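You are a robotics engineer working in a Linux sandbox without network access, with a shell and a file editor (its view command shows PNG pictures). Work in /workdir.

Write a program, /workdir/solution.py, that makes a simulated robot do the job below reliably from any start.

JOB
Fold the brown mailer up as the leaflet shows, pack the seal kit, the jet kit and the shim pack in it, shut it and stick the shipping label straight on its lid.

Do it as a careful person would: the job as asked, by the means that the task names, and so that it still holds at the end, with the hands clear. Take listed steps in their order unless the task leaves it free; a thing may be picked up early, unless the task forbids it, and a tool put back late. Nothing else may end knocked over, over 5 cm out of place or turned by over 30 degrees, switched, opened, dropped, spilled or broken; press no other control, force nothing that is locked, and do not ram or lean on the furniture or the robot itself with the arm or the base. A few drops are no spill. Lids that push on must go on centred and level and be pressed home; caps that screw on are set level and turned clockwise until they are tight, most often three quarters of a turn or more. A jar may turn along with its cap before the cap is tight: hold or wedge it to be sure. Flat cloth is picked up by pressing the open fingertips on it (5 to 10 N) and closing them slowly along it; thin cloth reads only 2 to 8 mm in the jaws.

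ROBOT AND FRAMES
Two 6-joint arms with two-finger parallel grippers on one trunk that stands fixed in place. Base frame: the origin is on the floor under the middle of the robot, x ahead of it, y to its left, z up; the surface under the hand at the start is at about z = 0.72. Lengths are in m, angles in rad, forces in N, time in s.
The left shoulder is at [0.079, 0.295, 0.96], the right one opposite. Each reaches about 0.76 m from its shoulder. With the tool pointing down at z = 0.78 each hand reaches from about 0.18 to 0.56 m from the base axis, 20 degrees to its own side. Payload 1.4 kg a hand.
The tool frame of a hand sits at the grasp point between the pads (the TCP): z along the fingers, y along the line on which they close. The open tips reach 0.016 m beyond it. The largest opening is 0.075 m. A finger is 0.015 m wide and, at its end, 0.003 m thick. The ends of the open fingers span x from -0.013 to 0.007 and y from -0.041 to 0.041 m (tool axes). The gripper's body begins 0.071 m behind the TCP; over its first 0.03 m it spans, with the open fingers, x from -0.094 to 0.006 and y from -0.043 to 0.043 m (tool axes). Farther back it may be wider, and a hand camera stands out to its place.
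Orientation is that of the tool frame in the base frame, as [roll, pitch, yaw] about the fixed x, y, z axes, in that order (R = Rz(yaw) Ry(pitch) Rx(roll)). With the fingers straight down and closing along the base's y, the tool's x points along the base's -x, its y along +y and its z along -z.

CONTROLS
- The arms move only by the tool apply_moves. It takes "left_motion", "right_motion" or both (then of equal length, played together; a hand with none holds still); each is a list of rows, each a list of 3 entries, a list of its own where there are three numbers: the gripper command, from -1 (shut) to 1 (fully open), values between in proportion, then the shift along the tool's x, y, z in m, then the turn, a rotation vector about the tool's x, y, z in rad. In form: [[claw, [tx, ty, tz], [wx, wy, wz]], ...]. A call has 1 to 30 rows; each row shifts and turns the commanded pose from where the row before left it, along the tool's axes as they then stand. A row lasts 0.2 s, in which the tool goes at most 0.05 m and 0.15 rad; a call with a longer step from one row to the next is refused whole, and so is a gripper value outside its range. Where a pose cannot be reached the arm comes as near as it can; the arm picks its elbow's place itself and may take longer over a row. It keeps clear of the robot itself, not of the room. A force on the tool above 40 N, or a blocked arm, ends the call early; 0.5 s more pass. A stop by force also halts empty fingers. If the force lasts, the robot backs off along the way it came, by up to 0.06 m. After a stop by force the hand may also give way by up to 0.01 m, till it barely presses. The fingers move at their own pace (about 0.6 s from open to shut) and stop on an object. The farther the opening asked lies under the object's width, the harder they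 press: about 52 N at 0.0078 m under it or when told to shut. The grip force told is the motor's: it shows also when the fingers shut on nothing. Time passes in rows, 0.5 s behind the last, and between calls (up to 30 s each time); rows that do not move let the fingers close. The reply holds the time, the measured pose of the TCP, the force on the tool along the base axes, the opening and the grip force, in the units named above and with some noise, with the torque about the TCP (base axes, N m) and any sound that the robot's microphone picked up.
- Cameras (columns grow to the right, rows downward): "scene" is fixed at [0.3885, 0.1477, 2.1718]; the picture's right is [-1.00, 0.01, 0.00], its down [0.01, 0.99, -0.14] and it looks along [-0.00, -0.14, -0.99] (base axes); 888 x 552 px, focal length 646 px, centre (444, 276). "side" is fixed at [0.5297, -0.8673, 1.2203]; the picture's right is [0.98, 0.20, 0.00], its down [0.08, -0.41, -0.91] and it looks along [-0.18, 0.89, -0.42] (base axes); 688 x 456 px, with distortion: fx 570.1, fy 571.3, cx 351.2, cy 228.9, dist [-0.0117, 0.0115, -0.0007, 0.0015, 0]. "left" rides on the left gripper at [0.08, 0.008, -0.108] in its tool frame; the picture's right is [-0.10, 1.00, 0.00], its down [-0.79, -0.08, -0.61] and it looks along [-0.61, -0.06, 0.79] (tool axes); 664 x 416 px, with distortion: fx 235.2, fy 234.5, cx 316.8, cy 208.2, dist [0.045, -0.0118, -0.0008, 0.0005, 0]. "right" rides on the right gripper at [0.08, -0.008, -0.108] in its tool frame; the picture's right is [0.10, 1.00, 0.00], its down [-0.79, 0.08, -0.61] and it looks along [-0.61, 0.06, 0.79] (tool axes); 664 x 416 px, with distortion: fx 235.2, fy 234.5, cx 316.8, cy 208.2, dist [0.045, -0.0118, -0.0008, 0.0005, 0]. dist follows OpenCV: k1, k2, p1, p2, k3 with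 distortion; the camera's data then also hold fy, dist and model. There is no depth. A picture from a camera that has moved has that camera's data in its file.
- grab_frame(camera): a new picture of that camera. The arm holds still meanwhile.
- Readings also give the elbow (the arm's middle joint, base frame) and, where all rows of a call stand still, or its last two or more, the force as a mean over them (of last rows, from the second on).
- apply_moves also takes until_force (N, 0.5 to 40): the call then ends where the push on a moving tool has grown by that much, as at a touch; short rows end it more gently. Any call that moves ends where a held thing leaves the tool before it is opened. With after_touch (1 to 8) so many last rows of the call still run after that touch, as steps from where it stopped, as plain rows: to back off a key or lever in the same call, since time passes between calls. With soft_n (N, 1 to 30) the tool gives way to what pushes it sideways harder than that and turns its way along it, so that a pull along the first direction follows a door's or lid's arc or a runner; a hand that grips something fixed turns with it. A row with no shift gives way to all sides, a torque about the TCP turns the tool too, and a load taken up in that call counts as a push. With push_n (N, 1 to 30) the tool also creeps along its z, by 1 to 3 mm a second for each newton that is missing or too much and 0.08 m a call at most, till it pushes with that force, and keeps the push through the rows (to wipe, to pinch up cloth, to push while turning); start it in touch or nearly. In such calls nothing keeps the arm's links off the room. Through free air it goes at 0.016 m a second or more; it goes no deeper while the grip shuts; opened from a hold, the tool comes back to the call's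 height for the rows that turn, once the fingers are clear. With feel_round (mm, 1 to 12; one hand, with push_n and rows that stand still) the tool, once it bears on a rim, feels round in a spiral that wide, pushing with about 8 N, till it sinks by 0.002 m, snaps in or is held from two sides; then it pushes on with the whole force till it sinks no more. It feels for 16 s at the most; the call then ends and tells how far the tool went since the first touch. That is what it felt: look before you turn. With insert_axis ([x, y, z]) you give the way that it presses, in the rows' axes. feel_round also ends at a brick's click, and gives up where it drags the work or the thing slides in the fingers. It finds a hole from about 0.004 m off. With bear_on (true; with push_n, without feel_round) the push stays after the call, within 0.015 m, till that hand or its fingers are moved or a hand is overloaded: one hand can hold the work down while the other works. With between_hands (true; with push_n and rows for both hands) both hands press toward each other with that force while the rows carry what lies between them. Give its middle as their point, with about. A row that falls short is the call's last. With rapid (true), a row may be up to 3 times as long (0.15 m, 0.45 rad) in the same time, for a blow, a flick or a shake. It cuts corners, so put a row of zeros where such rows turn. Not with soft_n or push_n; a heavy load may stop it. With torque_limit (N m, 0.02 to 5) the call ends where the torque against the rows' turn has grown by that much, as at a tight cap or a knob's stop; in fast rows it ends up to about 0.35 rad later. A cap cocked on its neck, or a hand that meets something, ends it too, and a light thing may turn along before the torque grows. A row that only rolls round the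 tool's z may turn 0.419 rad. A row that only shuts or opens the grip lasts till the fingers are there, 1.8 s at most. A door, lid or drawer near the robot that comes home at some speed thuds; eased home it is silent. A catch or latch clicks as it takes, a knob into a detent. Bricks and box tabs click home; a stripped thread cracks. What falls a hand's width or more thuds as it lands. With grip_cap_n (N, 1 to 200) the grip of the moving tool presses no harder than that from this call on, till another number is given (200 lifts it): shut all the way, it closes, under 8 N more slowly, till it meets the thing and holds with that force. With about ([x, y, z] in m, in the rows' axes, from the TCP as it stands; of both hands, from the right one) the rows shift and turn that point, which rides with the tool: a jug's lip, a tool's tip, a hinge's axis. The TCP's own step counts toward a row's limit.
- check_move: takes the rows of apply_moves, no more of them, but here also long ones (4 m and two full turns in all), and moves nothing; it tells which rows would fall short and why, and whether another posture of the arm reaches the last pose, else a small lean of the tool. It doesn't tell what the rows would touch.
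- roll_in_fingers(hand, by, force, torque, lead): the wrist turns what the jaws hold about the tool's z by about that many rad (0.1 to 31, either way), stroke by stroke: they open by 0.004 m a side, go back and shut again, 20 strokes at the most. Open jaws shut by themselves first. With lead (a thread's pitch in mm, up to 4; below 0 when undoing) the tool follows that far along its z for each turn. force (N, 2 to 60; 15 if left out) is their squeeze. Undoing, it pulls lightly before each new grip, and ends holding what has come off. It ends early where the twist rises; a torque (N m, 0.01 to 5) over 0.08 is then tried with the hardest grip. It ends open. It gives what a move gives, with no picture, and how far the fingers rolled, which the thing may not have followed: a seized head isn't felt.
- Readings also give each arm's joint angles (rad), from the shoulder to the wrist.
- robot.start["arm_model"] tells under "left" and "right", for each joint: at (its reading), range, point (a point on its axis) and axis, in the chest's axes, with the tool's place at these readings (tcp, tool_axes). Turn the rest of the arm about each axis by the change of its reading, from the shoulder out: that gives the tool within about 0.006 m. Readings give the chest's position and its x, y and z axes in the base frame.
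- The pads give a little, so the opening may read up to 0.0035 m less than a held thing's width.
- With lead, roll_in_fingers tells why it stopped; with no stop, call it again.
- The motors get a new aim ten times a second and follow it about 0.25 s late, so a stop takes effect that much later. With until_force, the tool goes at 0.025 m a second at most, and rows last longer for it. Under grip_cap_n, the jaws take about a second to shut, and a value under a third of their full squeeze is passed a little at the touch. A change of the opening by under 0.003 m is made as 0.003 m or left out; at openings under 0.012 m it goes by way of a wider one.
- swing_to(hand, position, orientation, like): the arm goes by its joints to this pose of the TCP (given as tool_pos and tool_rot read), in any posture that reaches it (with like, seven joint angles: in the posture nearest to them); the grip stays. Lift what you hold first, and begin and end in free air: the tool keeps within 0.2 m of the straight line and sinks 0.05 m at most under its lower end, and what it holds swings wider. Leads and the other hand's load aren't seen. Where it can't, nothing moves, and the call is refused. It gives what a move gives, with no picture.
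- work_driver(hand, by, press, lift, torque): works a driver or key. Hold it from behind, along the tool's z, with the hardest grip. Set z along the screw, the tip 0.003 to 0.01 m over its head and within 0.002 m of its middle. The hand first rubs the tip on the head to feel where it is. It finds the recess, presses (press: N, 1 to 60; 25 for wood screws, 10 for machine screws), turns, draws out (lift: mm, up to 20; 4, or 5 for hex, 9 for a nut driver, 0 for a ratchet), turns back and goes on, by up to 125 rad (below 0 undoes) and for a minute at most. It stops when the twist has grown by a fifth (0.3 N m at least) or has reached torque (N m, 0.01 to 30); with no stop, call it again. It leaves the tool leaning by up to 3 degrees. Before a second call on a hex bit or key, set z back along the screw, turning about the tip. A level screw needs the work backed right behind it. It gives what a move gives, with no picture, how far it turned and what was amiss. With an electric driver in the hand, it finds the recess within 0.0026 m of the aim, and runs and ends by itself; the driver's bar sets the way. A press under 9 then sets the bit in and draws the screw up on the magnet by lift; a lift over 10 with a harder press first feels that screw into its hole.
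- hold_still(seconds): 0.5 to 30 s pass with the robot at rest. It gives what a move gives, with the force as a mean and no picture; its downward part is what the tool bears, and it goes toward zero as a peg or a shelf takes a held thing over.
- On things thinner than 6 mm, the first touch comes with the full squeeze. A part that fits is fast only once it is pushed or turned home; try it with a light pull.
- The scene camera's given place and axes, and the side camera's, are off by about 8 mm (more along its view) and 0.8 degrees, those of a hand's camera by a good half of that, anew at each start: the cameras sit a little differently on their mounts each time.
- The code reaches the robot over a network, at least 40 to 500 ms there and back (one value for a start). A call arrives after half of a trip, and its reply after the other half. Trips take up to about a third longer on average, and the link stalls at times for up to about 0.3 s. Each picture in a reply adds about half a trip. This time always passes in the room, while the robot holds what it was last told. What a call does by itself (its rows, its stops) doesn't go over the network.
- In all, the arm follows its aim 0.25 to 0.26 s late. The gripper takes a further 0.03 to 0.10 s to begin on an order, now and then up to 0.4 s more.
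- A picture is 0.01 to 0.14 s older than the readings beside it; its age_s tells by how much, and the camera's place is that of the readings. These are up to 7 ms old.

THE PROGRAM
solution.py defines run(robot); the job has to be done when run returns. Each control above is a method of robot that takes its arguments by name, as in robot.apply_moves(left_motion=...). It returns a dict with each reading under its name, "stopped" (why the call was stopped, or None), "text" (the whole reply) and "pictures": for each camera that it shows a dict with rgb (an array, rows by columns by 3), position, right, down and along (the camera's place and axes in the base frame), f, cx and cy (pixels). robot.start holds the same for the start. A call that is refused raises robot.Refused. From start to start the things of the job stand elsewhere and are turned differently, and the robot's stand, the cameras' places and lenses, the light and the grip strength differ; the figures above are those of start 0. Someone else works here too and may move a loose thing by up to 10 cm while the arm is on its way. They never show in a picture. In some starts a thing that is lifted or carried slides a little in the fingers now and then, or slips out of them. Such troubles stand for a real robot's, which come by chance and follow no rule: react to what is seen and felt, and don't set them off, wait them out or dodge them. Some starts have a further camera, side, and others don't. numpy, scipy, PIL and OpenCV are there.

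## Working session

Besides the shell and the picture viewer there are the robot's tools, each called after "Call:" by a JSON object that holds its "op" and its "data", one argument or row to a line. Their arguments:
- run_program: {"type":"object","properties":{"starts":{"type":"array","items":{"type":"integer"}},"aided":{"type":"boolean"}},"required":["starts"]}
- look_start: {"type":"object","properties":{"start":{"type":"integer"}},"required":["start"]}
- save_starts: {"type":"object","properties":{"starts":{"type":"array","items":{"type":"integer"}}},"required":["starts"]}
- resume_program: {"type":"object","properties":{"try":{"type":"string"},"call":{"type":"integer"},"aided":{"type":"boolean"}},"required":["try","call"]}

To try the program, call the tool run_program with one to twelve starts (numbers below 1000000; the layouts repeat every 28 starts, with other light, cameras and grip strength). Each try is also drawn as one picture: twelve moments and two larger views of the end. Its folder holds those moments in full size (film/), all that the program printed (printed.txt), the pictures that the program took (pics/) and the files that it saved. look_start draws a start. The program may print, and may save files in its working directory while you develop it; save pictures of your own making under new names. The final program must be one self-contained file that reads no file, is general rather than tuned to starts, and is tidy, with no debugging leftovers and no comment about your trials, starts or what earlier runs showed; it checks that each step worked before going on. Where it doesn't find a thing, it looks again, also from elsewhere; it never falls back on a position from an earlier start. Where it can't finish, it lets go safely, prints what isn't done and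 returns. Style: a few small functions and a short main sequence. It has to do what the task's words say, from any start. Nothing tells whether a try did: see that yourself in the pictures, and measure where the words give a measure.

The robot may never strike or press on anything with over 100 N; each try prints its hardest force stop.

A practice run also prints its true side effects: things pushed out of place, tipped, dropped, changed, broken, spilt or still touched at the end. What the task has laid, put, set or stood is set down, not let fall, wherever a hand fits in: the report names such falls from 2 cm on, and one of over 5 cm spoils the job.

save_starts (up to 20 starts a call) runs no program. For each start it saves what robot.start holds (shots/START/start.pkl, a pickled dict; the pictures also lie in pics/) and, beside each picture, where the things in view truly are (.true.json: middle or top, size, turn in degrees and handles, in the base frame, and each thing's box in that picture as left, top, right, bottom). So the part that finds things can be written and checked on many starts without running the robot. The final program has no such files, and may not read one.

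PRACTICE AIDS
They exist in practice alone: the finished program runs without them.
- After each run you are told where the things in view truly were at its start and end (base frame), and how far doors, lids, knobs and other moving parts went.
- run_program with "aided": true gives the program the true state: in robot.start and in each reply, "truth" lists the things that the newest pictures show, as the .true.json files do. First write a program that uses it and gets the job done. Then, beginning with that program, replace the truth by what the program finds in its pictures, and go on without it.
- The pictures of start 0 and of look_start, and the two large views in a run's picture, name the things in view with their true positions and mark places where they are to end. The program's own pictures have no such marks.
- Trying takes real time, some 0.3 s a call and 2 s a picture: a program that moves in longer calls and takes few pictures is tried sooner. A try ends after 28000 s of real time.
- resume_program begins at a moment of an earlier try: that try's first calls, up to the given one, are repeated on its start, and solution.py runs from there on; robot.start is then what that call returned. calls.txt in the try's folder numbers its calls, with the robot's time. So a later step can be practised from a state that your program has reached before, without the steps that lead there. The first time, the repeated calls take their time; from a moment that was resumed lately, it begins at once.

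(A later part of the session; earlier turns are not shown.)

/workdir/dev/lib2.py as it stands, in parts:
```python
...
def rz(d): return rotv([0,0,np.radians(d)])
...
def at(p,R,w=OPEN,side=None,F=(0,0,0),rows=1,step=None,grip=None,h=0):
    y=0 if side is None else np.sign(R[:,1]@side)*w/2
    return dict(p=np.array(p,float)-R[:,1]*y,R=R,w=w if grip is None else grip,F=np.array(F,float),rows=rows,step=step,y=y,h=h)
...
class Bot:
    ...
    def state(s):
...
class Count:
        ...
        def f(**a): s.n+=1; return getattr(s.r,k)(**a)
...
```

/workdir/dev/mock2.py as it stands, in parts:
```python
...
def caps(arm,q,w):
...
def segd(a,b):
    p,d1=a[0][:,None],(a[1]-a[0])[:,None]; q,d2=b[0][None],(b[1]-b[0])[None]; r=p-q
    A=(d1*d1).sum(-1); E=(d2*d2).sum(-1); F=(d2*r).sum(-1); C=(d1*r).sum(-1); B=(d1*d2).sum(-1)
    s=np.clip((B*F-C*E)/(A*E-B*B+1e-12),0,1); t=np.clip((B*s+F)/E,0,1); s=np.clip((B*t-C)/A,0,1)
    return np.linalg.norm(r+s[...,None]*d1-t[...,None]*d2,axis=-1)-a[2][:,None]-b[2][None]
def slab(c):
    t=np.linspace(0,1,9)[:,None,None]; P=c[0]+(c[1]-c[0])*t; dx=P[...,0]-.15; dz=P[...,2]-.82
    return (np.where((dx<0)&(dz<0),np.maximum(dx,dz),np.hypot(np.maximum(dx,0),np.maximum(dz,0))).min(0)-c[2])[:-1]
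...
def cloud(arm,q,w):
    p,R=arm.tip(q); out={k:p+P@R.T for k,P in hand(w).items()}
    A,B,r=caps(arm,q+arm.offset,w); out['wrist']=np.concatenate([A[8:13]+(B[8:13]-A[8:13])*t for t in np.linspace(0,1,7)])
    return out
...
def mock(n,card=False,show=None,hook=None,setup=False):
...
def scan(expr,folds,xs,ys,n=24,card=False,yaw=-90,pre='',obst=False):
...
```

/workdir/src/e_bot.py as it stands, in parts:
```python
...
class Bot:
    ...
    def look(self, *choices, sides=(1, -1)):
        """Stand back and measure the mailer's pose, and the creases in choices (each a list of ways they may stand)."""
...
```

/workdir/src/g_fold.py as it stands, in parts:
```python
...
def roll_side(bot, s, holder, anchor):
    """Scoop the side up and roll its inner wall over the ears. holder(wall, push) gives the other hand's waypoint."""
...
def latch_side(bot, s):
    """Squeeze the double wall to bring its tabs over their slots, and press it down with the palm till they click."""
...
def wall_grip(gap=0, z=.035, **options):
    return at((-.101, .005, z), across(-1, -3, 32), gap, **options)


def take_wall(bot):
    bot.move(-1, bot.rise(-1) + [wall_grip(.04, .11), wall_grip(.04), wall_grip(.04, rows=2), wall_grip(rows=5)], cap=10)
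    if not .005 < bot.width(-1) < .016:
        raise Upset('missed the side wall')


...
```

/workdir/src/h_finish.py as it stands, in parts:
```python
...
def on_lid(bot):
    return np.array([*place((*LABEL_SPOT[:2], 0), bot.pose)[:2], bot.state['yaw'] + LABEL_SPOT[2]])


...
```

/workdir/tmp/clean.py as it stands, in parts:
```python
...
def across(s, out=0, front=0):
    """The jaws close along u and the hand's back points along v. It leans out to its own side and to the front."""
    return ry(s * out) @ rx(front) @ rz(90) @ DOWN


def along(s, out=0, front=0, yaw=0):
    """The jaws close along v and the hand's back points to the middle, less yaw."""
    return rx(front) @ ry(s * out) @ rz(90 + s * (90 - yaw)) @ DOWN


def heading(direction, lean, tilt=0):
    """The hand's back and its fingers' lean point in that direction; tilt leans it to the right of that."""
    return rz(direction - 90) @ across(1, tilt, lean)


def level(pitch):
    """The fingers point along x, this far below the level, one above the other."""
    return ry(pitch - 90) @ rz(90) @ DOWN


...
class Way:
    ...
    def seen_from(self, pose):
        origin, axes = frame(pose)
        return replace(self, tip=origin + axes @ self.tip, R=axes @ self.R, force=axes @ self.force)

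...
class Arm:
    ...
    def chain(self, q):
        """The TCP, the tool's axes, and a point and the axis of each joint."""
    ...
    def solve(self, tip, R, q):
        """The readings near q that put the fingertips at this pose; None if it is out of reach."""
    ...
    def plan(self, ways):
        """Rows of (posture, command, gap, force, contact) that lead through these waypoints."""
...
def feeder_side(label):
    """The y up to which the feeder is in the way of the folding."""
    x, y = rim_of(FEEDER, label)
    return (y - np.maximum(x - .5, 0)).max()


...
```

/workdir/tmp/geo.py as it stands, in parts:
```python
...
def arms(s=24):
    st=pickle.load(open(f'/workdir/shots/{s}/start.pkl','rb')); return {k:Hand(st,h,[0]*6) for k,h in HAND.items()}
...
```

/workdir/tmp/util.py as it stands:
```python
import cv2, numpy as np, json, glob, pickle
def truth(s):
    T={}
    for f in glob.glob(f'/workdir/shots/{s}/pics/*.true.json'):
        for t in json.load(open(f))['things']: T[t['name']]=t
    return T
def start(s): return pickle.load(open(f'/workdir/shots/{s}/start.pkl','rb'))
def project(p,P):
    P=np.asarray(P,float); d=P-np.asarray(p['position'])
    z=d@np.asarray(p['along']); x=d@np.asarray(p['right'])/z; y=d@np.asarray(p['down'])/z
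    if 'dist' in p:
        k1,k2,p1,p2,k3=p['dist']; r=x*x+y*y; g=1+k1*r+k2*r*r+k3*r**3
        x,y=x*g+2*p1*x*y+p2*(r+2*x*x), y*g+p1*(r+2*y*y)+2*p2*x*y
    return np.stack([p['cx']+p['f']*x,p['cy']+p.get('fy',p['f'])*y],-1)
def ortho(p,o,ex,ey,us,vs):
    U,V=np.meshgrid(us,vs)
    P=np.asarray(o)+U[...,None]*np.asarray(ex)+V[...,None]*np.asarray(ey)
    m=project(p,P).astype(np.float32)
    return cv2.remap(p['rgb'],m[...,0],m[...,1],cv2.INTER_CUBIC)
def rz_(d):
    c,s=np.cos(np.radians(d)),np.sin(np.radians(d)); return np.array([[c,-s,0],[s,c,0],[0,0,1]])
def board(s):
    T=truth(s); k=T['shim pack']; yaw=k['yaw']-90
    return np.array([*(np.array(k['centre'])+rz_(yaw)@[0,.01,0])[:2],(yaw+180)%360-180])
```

```bash
cd /workdir/dev; python - <<'EOF'
from mock2 import *
for n in range(28):
    T=util.truth(n); f=T.get('label feeder'); l=T['shipping label']
    print(n,l['centre'],(l['yaw']+180)%180-90, f and (f['centre'],f['size'],f['yaw'],f['foot_top_z']))
g,bot,warn,W=mock(24,setup=True); globals().update({k:v for k,v in g.items() if k[0]!='_'})
a=bot.arms[1]
print('ear tipped: least k')
for y in(-.04,0,.04,.07,.1):
    o=[]
    for x in(.31,.33,.35,.37):
        for k in (.3,.4,.5,.6,.7,.8,.9,1,9):
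            w=at((.076,.09,.018),across(1,-40,40*k),.07,-U).seen_from((x,y,-90)); q=a.solve(w.tip,w.R,a.q)
            if q is not None: break
        o.append(k)
    print(y,o)
print('front tipped: least k')
for y in(-.04,0,.02):
    o=[]
    for x in(.39,.41,.43,.45,.47):
        for k in (.3,.4,.5,.6,.7,.8,.9,1,9):
            w=at((.04,-.046,.018),along(1,38*k,-38),.075,V).seen_from((x,y,-90)); q=a.solve(w.tip,w.R,a.q)
            if q is not None: break
        o.append(k)
    print(y,o)
EOF
```

```text
0 [0.422, -0.358, 0.795] -23.0 None
1 [0.553, -0.318, 0.795] 31.0 None
2 [0.53, -0.442, 0.795] 7.0 None
3 [0.471, -0.33, 0.795] -5.0 None
4 [0.556, -0.417, 0.795] 17.0 None
5 [0.434, -0.404, 0.795] 7.0 None
6 [0.505, -0.31, 0.795] -13.0 None
7 [0.517, -0.283, 0.795] -22.0 ([0.552, -0.297, 0.757], [0.12, 0.118, 0.075], -112.0, [0.72, 0.795])
8 [0.458, -0.409, 0.795] 25.0 None
9 [0.432, -0.39, 0.795] -30.0 None
10 [0.515, -0.383, 0.795] -6.0 None
11 [0.577, -0.361, 0.795] 18.0 None
12 [0.614, -0.497, 0.795] 34.0 None
13 [0.431, -0.324, 0.795] 3.0 None
14 [0.54, -0.449, 0.795] -22.0 None
15 [0.509, -0.305, 0.795] -6.0 None
16 [0.429, -0.409, 0.795] -25.0 None
17 [0.366, -0.351, 0.795] -30.0 None
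18 [0.57, -0.438, 0.795] 16.0 None
19 [0.47, -0.406, 0.795] 24.0 None
20 [0.499, -0.444, 0.795] 18.0 None
21 [0.51, -0.35, 0.795] -2.0 None
22 [0.511, -0.47, 0.795] 11.0 None
23 [0.407, -0.502, 0.795] 20.0 None
24 [0.529, -0.328, 0.795] 22.0 ([0.564, -0.314, 0.757], [0.12, 0.118, 0.075], -68.0, [0.72, 0.795])
25 [0.469, -0.25, 0.795] 14.0 None
26 [0.478, -0.471, 0.795] 22.0 None
27 [0.481, -0.431, 0.795] -12.0 None
ear tipped: least k
-0.04 [0.3, 0.3, 0.3, 0.3]
0 [0.3, 0.3, 0.3, 0.4]
0.04 [0.4, 0.4, 0.5, 0.6]
0.07 [0.5, 0.6, 0.7, 0.7]
0.1 [0.7, 0.8, 0.8, 0.9]
front tipped: least k
-0.04 [0.3, 0.3, 0.3, 0.5, 0.7]
0 [0.3, 0.3, 0.5, 0.6, 0.8]
0.02 [0.3, 0.4, 0.5, 0.7, 0.8]
```

```bash
cd /workdir/dev; python - <<'EOF'
from mock2 import *
g,bot,warn,W=mock(24,setup=True); globals().update({k:v for k,v in g.items() if k[0]!='_'})
a=bot.arms[1]; bot.state.update(x=.418,y=0); bot.look(); q0=a.q
print(np.degrees(a.range).round())
for n in range(28):
    l=util.truth(n)['shipping label']; p=np.array([*l['centre'][:2],(l['yaw']+180)%180-90]); o=[]
    for psi in(0,-10,-20,-30):
      for pitch in(25,32,40):
        R=rz(psi)@level(pitch); a.q=a.told=q0
        ws=[at((-.02,0,.165),heading(0,22),.03)]+[at((x,0,.075+z),R,.03) for x,z in[(-.07,.09),(-.07,.02),(-.033,0),(-.06,.08)]]
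        try: pl=a.plan([w.seen_from(p) for w in ws])
        except Upset: continue
        Q=np.array([r[0] for r in pl]); m=np.degrees(np.minimum(Q-a.range[:,0],a.range[:,1]-Q).min(0))
        o.append(f"{psi}/{pitch}:{min(slab(caps(a,r[0],.03)).min() for r in pl)*1000:.0f},j{m.argmin()}={m.min():.0f}")
    print(n,p,*o[:6])
EOF
```

```text
[[-146.  171.]
 [ -86.  116.]
 [   4.  173.]
 [ -86.   86.]
 [   4.  176.]
 [-116.  116.]]
0 [  0.422  -0.358 -23.   ] 0/25:19,j3=1 0/32:35,j2=4 0/40:59,j2=9 -10/25:35,j2=10 -10/32:51,j2=12 -10/40:74,j2=16
1 [ 0.553 -0.318 31.   ] -10/25:115,j5=9 -10/32:123,j5=6 -10/40:139,j5=3 -20/25:116,j3=14 -20/32:126,j5=16 -20/40:141,j5=14
2 [ 0.53  -0.442  7.   ] 0/25:84,j5=9 0/32:94,j5=6 0/40:113,j5=4 -10/25:93,j3=13 -10/32:102,j5=16 -10/40:120,j5=15
3 [ 0.471 -0.33  -5.   ] 0/32:51,j2=5 0/40:72,j2=10 -10/25:51,j3=4 -10/32:62,j2=9 -10/40:82,j2=14 -20/25:65,j2=13
4 [ 0.556 -0.417 17.   ] 0/25:108,j5=3 -10/25:113,j5=12 -10/32:122,j5=10 -10/40:139,j5=7 -20/25:122,j3=16 -20/32:130,j5=19
5 [ 0.434 -0.404  7.   ] 0/32:15,j2=0 0/40:43,j5=2 -10/40:44,j2=3 -20/40:50,j2=4 -30/32:38,j2=2 -30/40:60,j2=7
6 [  0.505  -0.31  -13.   ] 0/25:84,j3=13 0/32:93,j2=18 0/40:111,j2=23 -10/25:97,j2=22 -10/32:106,j2=25 -10/40:124,j2=30
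7 [  0.517  -0.283 -22.   ] 0/25:111,j2=29 0/32:120,j3=31 0/40:138,j3=31 -10/25:126,j3=31 -10/32:136,j3=31 -10/40:153,j3=31
8 [ 0.458 -0.409 25.   ] -20/25:20,j3=1 -20/32:36,j5=5 -20/40:61,j5=3 -30/32:43,j2=7 -30/40:65,j2=12
9 [  0.432  -0.39  -30.   ] 0/25:43,j2=7 0/32:56,j2=10 0/40:77,j2=14 -10/25:61,j2=15 -10/32:73,j2=18 -10/40:93,j2=22
10 [ 0.515 -0.383 -6.   ] 0/25:83,j3=4 0/32:92,j2=14 0/40:109,j2=20 -10/25:96,j3=9 -10/32:104,j2=18 -10/40:120,j2=23
11 [ 0.577 -0.361 18.   ] 0/25:132,j5=9 0/32:140,j5=6 0/40:155,j5=3 -10/25:131,j5=17 -10/32:144,j5=16 -10/40:159,j5=14
12 [ 0.614 -0.497 34.   ]
13 [ 0.431 -0.324  3.   ] -10/40:46,j2=2 -20/32:30,j2=2 -20/40:55,j2=6 -30/25:29,j2=6 -30/32:44,j2=8 -30/40:67,j2=13
14 [  0.54   -0.449 -22.   ] 0/25:126,j3=17 0/32:141,j2=27 0/40:155,j3=29 -10/25:144,j3=24 -10/32:158,j3=29 -10/40:171,j3=29
15 [ 0.509 -0.305 -6.   ] 0/25:79,j3=7 0/32:88,j2=15 0/40:106,j2=20 -10/25:90,j3=17 -10/32:99,j2=20 -10/40:117,j2=25
16 [  0.429  -0.409 -25.   ] 0/32:42,j2=3 0/40:64,j2=8 -10/25:47,j2=7 -10/32:58,j2=10 -10/40:79,j2=15 -20/25:66,j2=15
17 [  0.366  -0.351 -30.   ] 0/25:-5,j2=2 0/32:17,j2=4 0/40:40,j2=7 -10/25:15,j2=12 -10/32:35,j2=13 -10/40:58,j2=16
18 [ 0.57  -0.438 16.   ] 0/25:122,j5=2 -10/25:128,j5=12 -10/32:136,j5=9 -10/40:152,j5=7 -20/25:134,j5=19 -20/32:145,j5=18
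19 [ 0.47  -0.406 24.   ] -20/25:32,j3=2 -20/32:46,j5=8 -20/40:69,j5=6 -30/32:54,j2=8 -30/40:75,j2=14
20 [ 0.499 -0.444 18.   ] -10/25:55,j5=4 -10/32:68,j5=1 -20/25:64,j3=10 -20/32:75,j5=12 -20/40:94,j5=10 -30/25:76,j3=7
21 [ 0.51 -0.35 -2.  ] 0/25:74,j3=2 0/32:83,j2=12 0/40:101,j2=17 -10/25:85,j3=7 -10/32:94,j2=15 -10/40:111,j2=20
22 [ 0.511 -0.47  11.   ] 0/25:63,j5=0 -10/25:70,j5=10 -10/32:81,j5=7 -10/40:101,j5=5 -20/25:82,j3=12 -20/32:91,j5=17
23 [ 0.407 -0.502 20.   ] -30/25:-10,j3=0 -30/32:14,j5=3 -30/40:40,j5=1
24 [ 0.529 -0.328 22.   ] 0/25:85,j5=7 0/32:95,j5=4 0/40:112,j5=1 -10/25:88,j3=9 -10/32:97,j5=14 -10/40:114,j5=13
25 [ 0.469 -0.25  14.   ] 0/32:42,j2=2 0/40:64,j2=8 -10/32:47,j2=5 -10/40:68,j2=10 -20/25:42,j3=5 -20/32:55,j2=10
26 [ 0.478 -0.471 22.   ] -20/25:40,j5=5 -20/32:55,j5=2 -30/25:51,j3=7 -30/32:63,j5=13 -30/40:84,j5=11
27 [  0.481  -0.431 -12.   ] 0/32:67,j2=9 0/40:86,j2=14 -10/25:72,j3=3 -10/32:81,j2=12 -10/40:98,j2=17 -20/25:89,j3=13
```

```bash
cd /workdir/dev; python - <<'EOF'
from mock2 import *
import itertools
g,bot,warn,W=mock(24,setup=True); globals().update({k:v for k,v in g.items() if k[0]!='_'})
R_,L_=bot.arms[1],bot.arms[-1]; bot.state.update(x=.418,y=0); bot.look()
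for box in[(.418,0,-90),(.418,-.03,-90),(.43,0,-90)]:
  bot.state.update(zip(POSE_SPREAD,box)); tgt=on_lid(bot); Rc={}
  for psi,pitch in itertools.product((0,-15,-30,-40),(36,48)):
    cs=[]
    for x,z,p in[(-.033,.004,pitch),(-.07,.006,pitch+14)]:
        w=at((x,0,LID_TOP+z),rz(psi)@level(p)).seen_from(tgt); q=R_.solve(w.tip,w.R,R_.q)
        cs.append(None if q is None else caps(R_,q,.01))
    Rc[psi,pitch]=cs
  print(box,{k:[None if c is None else round(slab(c).min()*1000) for c in v] for k,v in Rc.items()})
  res=[]
  for out,front,yaw in itertools.product((15,25,35,45),(-25,-15,-5,5),(-45,-30,-15,0,20,45,70,90)):
    cs=[]
    for v in(.04,0):
        w=at((.02,v,LID_TOP+.003),along(-1,out,front,yaw)).seen_from(box); q=L_.solve(w.tip+[.005,-.005,0],w.R,L_.q)
        cs.append(None if q is None else caps(L_,q,0))
    if None in [c and 1 for c in cs]: continue
    d={k:round(1000*min(segd(a,b).min() for a in v if a for b in cs)) for k,v in Rc.items() if any(v)}
    res.append((min(d.values()),out,front,yaw,list(d.values())))
  for r in sorted(res)[::-1][:6]: print('  ',r)
EOF
```

```text
(0.418, 0, -90) {(0, 36): [56, 63], (0, 48): [93, 100], (-15, 36): [68, 70], (-15, 48): [100, 107], (-30, 36): [82, 83], (-30, 48): [113, 120], (-40, 36): [97, 96], (-40, 48): [126, 130]}
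   (4, 45, -25, -30, [40, 31, 29, 14, 12, 5, 6, 4])
   (1, 45, -15, 20, [42, 37, 34, 16, 13, 2, 2, 1])
   (-1, 45, -15, 0, [40, 27, 25, 8, 7, -1, -1, 0])
   (-1, 45, -15, -15, [38, 20, 18, 4, 3, -1, -1, 0])
   (-3, 45, -15, 45, [44, 41, 34, 26, 11, 8, 1, -3])
   (-3, 45, -25, -45, [37, 26, 24, 11, 10, 5, 5, -3])
(0.418, -0.03, -90) {(0, 36): [54, 65], (0, 48): [93, 101], (-15, 36): [71, 71], (-15, 48): [102, 108], (-30, 36): [84, 84], (-30, 48): [115, 121], (-40, 36): [98, 97], (-40, 48): [127, 131]}
   (3, 45, -25, -30, [40, 33, 31, 15, 13, 6, 7, 3])
   (2, 45, -15, 20, [42, 39, 36, 18, 14, 4, 4, 2])
   (0, 45, -15, 0, [40, 29, 26, 10, 8, 0, 1, 0])
   (-1, 45, -15, -15, [39, 22, 19, 5, 4, -1, 1, -1])
   (-3, 45, -15, 90, [24, 8, 9, 1, 3, -3, 2, -2])
   (-3, 45, -15, 70, [23, 16, 6, 5, -1, -1, -3, -2])
(0.43, 0, -90) {(0, 36): [65, 75], (0, 48): [103, 111], (-15, 36): [82, 81], (-15, 48): [112, 118], (-30, 36): [95, 95], (-30, 48): [126, 131], (-40, 36): [109, 108], (-40, 48): [138, 141]}
   (-1, 45, -15, 0, [40, 26, 24, 8, 7, -1, 0, 0])
   (-1, 45, -15, -15, [38, 19, 18, 4, 3, -1, 0, -1])
   (-5, 45, -5, 45, [42, 30, 25, 10, 3, 0, -5, -5])
   (-5, 45, -15, 20, [42, 36, 33, 16, 13, 2, 2, -5])
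   (-5, 45, -25, -45, [37, 26, 24, 11, 10, 5, 5, -5])
   (-5, 35, -5, 90, [19, 12, 15, 6, 9, -2, 3, -5])
```

```bash
cd /workdir/dev; python - <<'EOF'
from mock2 import *
import itertools
g,bot,warn,W=mock(24,setup=True); globals().update({k:v for k,v in g.items() if k[0]!='_'})
R_,L_=bot.arms[1],bot.arms[-1]; bot.state.update(x=.418,y=0); bot.look()
for box in[(.41,0,-90),(.41,0,-80),(.41,.02,-90)]:
  bot.state.update(zip(POSE_SPREAD,box)); tgt=on_lid(bot); Rc={}
  for psi,pitch in [(0,36),(0,50),(-10,43),(-20,43),(-20,50),(-30,48)]:
    cs=[]
    for x,z,p in[(-.033,.004,pitch),(-.055,.006,pitch+4),(-.07,.006,pitch+10),(-.033,.08,pitch)]:
        w=at((x,0,LID_TOP+z),rz(psi)@level(p)).seen_from(tgt); q=R_.solve(w.tip,w.R,R_.q)
        cs.append(None if q is None else caps(R_,q,.01))
    Rc[psi,pitch]=cs
  print(box,{k:[None if c is None else round(slab(c).min()*1000) for c in v] for k,v in Rc.items()})
  res=[]
  for out,front,yaw in itertools.product((35,45,52,60),(-35,-25,-15,-5),(-45,-30,-15,0,10,20,30,45,60)):
    cs=[]
    for v in(.038,0.003):
        w=at((.02,v,LID_TOP+.003),along(-1,out,front,yaw)).seen_from(box); q=L_.solve(w.tip+[.008,-.008,0],w.R,L_.q)
        cs.append(None if q is None else caps(L_,q,0))
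    if None in [c and 1 for c in cs]: continue
    low=min(P[:,2].min() for k,P in cloud(L_,q,.003).items() if k in('fing','body'))-.72-LID_TOP
    d={k:round(1000*min(segd(a,b).min() for a in v[:3] if a for b in cs)) for k,v in Rc.items() if any(v)}
    res.append((min(d.values()),out,front,yaw,list(d.values()),round(low*1000)))
  for r in sorted(res)[::-1][:8]: print('  ',r)
EOF
```

```text
(0.41, 0, -90) {(0, 36): [51, 41, 44, 100], (0, 50): [91, 82, 87, 140], (-10, 43): [74, 64, 69, 120], (-20, 43): [81, 71, 76, 124], (-20, 50): [101, 93, 98, 146], (-30, 48): [105, 96, 100, 147]}
   (34, 60, -25, 30, [50, 46, 47, 47, 43, 34], 7)
   (32, 60, -15, 45, [49, 46, 47, 42, 41, 32], 8)
   (30, 60, -25, 20, [49, 46, 47, 42, 38, 30], 7)
   (29, 60, -35, 0, [49, 45, 47, 43, 38, 29], 7)
   (28, 60, -25, 45, [50, 47, 48, 40, 42, 28], 4)
   (26, 60, -35, 10, [49, 46, 47, 47, 37, 26], 5)
   (25, 60, -25, 10, [48, 45, 46, 37, 33, 25], 8)
   (25, 60, -35, -15, [48, 44, 45, 36, 32, 25], 8)
(0.41, 0, -80) {(0, 36): [46, 46, 49, 104], (0, 50): [91, 86, 89, 144], (-10, 43): [76, 66, 70, 123], (-20, 43): [79, 69, 73, 124], (-20, 50): [99, 90, 95, 145], (-30, 48): [100, 91, 96, 143]}
   (44, 60, -35, 30, [49, 45, 46, 46, 44, 44], 0)
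   (43, 60, -35, 20, [48, 45, 46, 45, 44, 43], 2)
   (43, 52, -35, 20, [49, 45, 47, 46, 44, 43], 9)
   (42, 52, -35, 30, [49, 46, 47, 47, 45, 42], 9)
   (41, 60, -35, 10, [47, 44, 45, 44, 43, 41], 5)
   (38, 60, -25, 30, [47, 44, 45, 45, 43, 38], 7)
   (38, 52, -35, 10, [48, 45, 46, 45, 44, 38], 9)
   (36, 60, -35, 0, [47, 43, 44, 44, 42, 36], 7)
(0.41, 0.02, -90) {(0, 36): [52, 39, 43, 99], (0, 50): [89, 81, 86, 139], (-10, 43): [73, 63, 68, 120], (-20, 43): [80, 70, 75, 124], (-20, 50): [100, 92, 97, 146], (-30, 48): [104, 96, 100, 147]}
   (30, 60, -25, 30, [50, 46, 48, 44, 40, 30], 7)
   (28, 60, -15, 45, [49, 46, 47, 41, 38, 28], 8)
   (27, 60, -25, 45, [51, 47, 48, 41, 43, 27], 4)
   (26, 60, -25, 20, [49, 46, 47, 39, 34, 26], 7)
   (24, 60, -35, 0, [49, 46, 47, 40, 35, 24], 7)
   (22, 60, -25, 10, [48, 45, 46, 33, 30, 22], 8)
   (22, 60, -35, -15, [48, 44, 45, 33, 29, 22], 8)
   (21, 60, -5, 60, [49, 45, 40, 24, 31, 21], 8)
```

```bash
cd /workdir/dev; python - <<'EOF'
from mock2 import *
g,bot,warn,W=mock(24,setup=True); globals().update({k:v for k,v in g.items() if k[0]!='_'})
a=bot.arms[1]; bot.state.update(x=.405,y=0); bot.look()
np.set_printoptions(precision=3,suppress=True,linewidth=150)
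for y in(0,.06,.12,.17):
  for out,front in((42,25),(42,10),(38,35)):
    w=at((.2655,-.015,.006),across(1,out,front),0).seen_from((.405,y,-90)); q=a.solve(w.tip,w.R,a.q)
    if q is None: print(y,out,front,None); continue
    A,B,r=caps(a,q,0); o=[0,y,.72]
    print(y,out,front,*[f'{i}:{(A[i]-o)}{(B[i]-o)}{r[i]:.3f}' for i in(8,10)],(a.chain(q)[2][3]-o))
    if (out,front)==(42,25): print('    ',*[f'{i}:{(A[i]-o)}{(B[i]-o)}{r[i]:.3f}' for i in(7,9,11,12)])
EOF
```

```text
0 42 25 8:[ 0.406 -0.405  0.175][ 0.329 -0.387  0.15 ]0.039 10:[ 0.373 -0.415  0.074][ 0.378 -0.372  0.076]0.026 [ 0.331 -0.382  0.215]
     7:[ 0.334 -0.342  0.106][ 0.252 -0.323  0.069]0.003 9:[ 0.315 -0.371  0.13 ][ 0.295 -0.38   0.122]0.030 11:[ 0.31  -0.376  0.129][ 0.352 -0.389  0.071]0.016 12:[ 0.338 -0.368  0.218][ 0.25  -0.388  0.452]0.041
0 42 10 8:[ 0.462 -0.407  0.159][ 0.38  -0.391  0.162]0.039 10:[ 0.399 -0.41   0.073][ 0.404 -0.367  0.078]0.026 [ 0.403 -0.391  0.223]
0 38 35 8:[ 0.367 -0.385  0.187][ 0.297 -0.371  0.144]0.039 10:[ 0.358 -0.403  0.082][ 0.362 -0.36   0.083]0.026 [ 0.284 -0.362  0.208]
0.06 42 25 8:[ 0.403 -0.393  0.183][ 0.329 -0.391  0.146]0.039 10:[ 0.389 -0.411  0.078][ 0.386 -0.368  0.08 ]0.026 [ 0.319 -0.385  0.21 ]
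     7:[ 0.335 -0.342  0.106][ 0.252 -0.322  0.069]0.003 9:[ 0.316 -0.379  0.123][ 0.299 -0.391  0.113]0.030 11:[ 0.312 -0.385  0.122][ 0.365 -0.391  0.072]0.016 12:[ 0.323 -0.37   0.213][ 0.261 -0.409  0.452]0.041
0.06 42 10 8:[ 0.462 -0.396  0.168][ 0.379 -0.394  0.158]0.039 10:[ 0.414 -0.411  0.074][ 0.411 -0.368  0.078]0.026 [ 0.392 -0.39   0.222]
0.06 38 35 8:[ 0.363 -0.373  0.193][ 0.298 -0.374  0.141]0.039 10:[ 0.372 -0.395  0.088][ 0.366 -0.352  0.088]0.026 [ 0.275 -0.371  0.202]
0.12 42 25 8:[ 0.398 -0.382  0.189][ 0.329 -0.394  0.143]0.039 10:[ 0.402 -0.403  0.084][ 0.389 -0.361  0.084]0.026 [ 0.311 -0.393  0.205]
     7:[ 0.335 -0.341  0.106][ 0.252 -0.322  0.069]0.003 9:[ 0.318 -0.387  0.118][ 0.306 -0.402  0.106]0.030 11:[ 0.316 -0.393  0.116][ 0.375 -0.387  0.074]0.016 12:[ 0.312 -0.377  0.208][ 0.269 -0.427  0.449]0.041
0.12 42 10 8:[ 0.458 -0.385  0.177][ 0.379 -0.397  0.154]0.039 10:[ 0.429 -0.408  0.076][ 0.418 -0.366  0.079]0.026 [ 0.381 -0.393  0.219]
0.12 38 35 8:[ 0.358 -0.363  0.196][ 0.299 -0.378  0.139]0.039 10:[ 0.381 -0.382  0.093][ 0.366 -0.341  0.092]0.026 [ 0.271 -0.382  0.197]
0.17 42 25 8:[ 0.393 -0.375  0.192][ 0.331 -0.396  0.141]0.039 10:[ 0.408 -0.393  0.088][ 0.389 -0.354  0.087]0.026 [ 0.308 -0.401  0.202]
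     7:[ 0.335 -0.341  0.107][ 0.252 -0.321  0.07 ]0.003 9:[ 0.321 -0.392  0.116][ 0.312 -0.408  0.102]0.030 11:[ 0.32  -0.398  0.114][ 0.38  -0.382  0.076]0.016 12:[ 0.307 -0.385  0.204][ 0.271 -0.441  0.445]0.041
0.17 42 10 8:[ 0.454 -0.378  0.183][ 0.38  -0.4    0.152]0.039 10:[ 0.438 -0.402  0.08 ][ 0.421 -0.362  0.082]0.026 [ 0.374 -0.397  0.217]
0.17 38 35 8:[ 0.354 -0.357  0.197][ 0.3   -0.38   0.138]0.039 10:[ 0.384 -0.371  0.095][ 0.362 -0.333  0.094]0.026 [ 0.272 -0.391  0.195]
```

```bash
cd /workdir/dev; python - <<'EOF'
from mock2 import *
g,bot,warn,W=mock(24,setup=True); globals().update({k:v for k,v in g.items() if k[0]!='_'})
a=bot.arms[1]; bot.state.update(x=.405,y=0); bot.look()
def clear(p,y,out,front,x=.405):
    w=at((.2655,-.015,.006),across(1,out,front),0).seen_from((x,y,-90)); q=a.solve(w.tip,w.R,a.q); A,B,r=caps(a,q,0)
    def d(P):
        Q=(P-[*p[:2],.72])@rz(p[2]); return np.linalg.norm(np.maximum(np.maximum([-.022,-.06,0]-Q,Q-[.097,.06,.075]),0),axis=-1)
    return min((d(A+(B-A)*t)-r).min() for t in np.linspace(0,1,7))
for n in range(28):
    l=util.truth(n)['shipping label']; p=np.array([*l['centre'][:2],(l['yaw']+180)%180-90])
    print(n,p,round(feeder_side(p)+.39,2),[next((round(float(y),2) for y in np.arange(-.06,.3,.01) if clear(p,y,*c)>.008),None) for c in[(42,25),(38,30),(35,30),(32,30),(30,25)]])
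EOF
python -c "
from mock2 import *
F={'back wall':90,'front wall':90,**{h+' '+e:90 for h in('left','right') for e in('front ear','back ear')},'left outer wall':90,'left wall top':85,'left inner wall':95,'right inner wall':22}
scan('''take_wall(bot);p=bot.pose;bot.look(sides=(1,));roll_side(bot, 1, lambda wall, push: wall_grip(force=-8 * Z + .6 * push * U, rows=3), p);latch_side(bot, 1)''',F,[.385,.405],[.1,.14,.18,.22])
"
```

```text
0 [  0.422  -0.358 -23.   ] 0.1 [0.14, 0.1, 0.09, 0.08, 0.06]
1 [ 0.553 -0.318 31.   ] 0.11 [-0.06, -0.06, -0.06, -0.06, -0.06]
2 [ 0.53  -0.442  7.   ] 0.0 [-0.06, -0.06, -0.06, -0.06, -0.06]
3 [ 0.471 -0.33  -5.   ] 0.12 [-0.06, -0.06, -0.06, -0.06, -0.06]
4 [ 0.556 -0.417 17.   ] 0.01 [-0.06, -0.06, -0.06, -0.06, -0.06]
5 [ 0.434 -0.404  7.   ] 0.05 [0.1, 0.08, 0.06, 0.03, 0.0]
6 [  0.505  -0.31  -13.   ] 0.14 [-0.06, -0.06, -0.06, -0.06, -0.06]
7 [  0.517  -0.283 -22.   ] 0.15 [-0.06, -0.06, -0.06, -0.06, -0.06]
8 [ 0.458 -0.409 25.   ] 0.07 [0.08, -0.06, -0.06, -0.06, -0.02]
9 [  0.432  -0.39  -30.   ] 0.06 [0.07, 0.05, 0.04, 0.02, 0.0]
10 [ 0.515 -0.383 -6.   ] 0.07 [-0.06, -0.06, -0.06, -0.06, -0.06]
11 [ 0.577 -0.361 18.   ] 0.04 [-0.06, -0.06, -0.06, -0.06, -0.06]
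12 [ 0.614 -0.497 34.   ] -0.13 [-0.06, -0.06, -0.06, -0.06, -0.06]
13 [ 0.431 -0.324  3.   ] 0.13 [0.17, -0.06, -0.06, -0.06, 0.12]
14 [  0.54   -0.449 -22.   ] -0.04 [-0.06, -0.06, -0.06, -0.06, -0.06]
15 [ 0.509 -0.305 -6.   ] 0.15 [-0.06, -0.06, -0.06, -0.06, -0.06]
16 [  0.429  -0.409 -25.   ] 0.04 [0.05, 0.04, 0.03, 0.01, -0.03]
17 [  0.366  -0.351 -30.   ] 0.1 [0.14, 0.13, 0.12, 0.11, 0.1]
18 [ 0.57  -0.438 16.   ] -0.03 [-0.06, -0.06, -0.06, -0.06, -0.06]
19 [ 0.47  -0.406 24.   ] 0.06 [-0.06, -0.06, -0.06, -0.06, -0.06]
20 [ 0.499 -0.444 18.   ] 0.01 [-0.06, -0.06, -0.06, -0.06, -0.06]
21 [ 0.51 -0.35 -2.  ] 0.1 [-0.06, -0.06, -0.06, -0.06, -0.06]
22 [ 0.511 -0.47  11.   ] -0.02 [-0.06, -0.06, -0.06, -0.06, -0.06]
23 [ 0.407 -0.502 20.   ] -0.02 [0.01, -0.01, -0.02, -0.03, -0.03]
24 [ 0.529 -0.328 22.   ] 0.11 [-0.06, -0.06, -0.06, -0.06, -0.06]
25 [ 0.469 -0.25  14.   ] 0.21 [-0.06, -0.06, -0.06, -0.06, -0.06]
26 [ 0.478 -0.471 22.   ] -0.01 [-0.03, -0.06, -0.06, -0.06, -0.06]
27 [  0.481  -0.431 -12.   ] 0.02 [-0.06, -0.06, -0.06, -0.06, -0.06]
0.385 0.1  
0.405 0.1  
0.385 0.14  
0.405 0.14  
0.385 0.18  
0.405 0.18  
0.385 0.22  
0.405 0.22  
```

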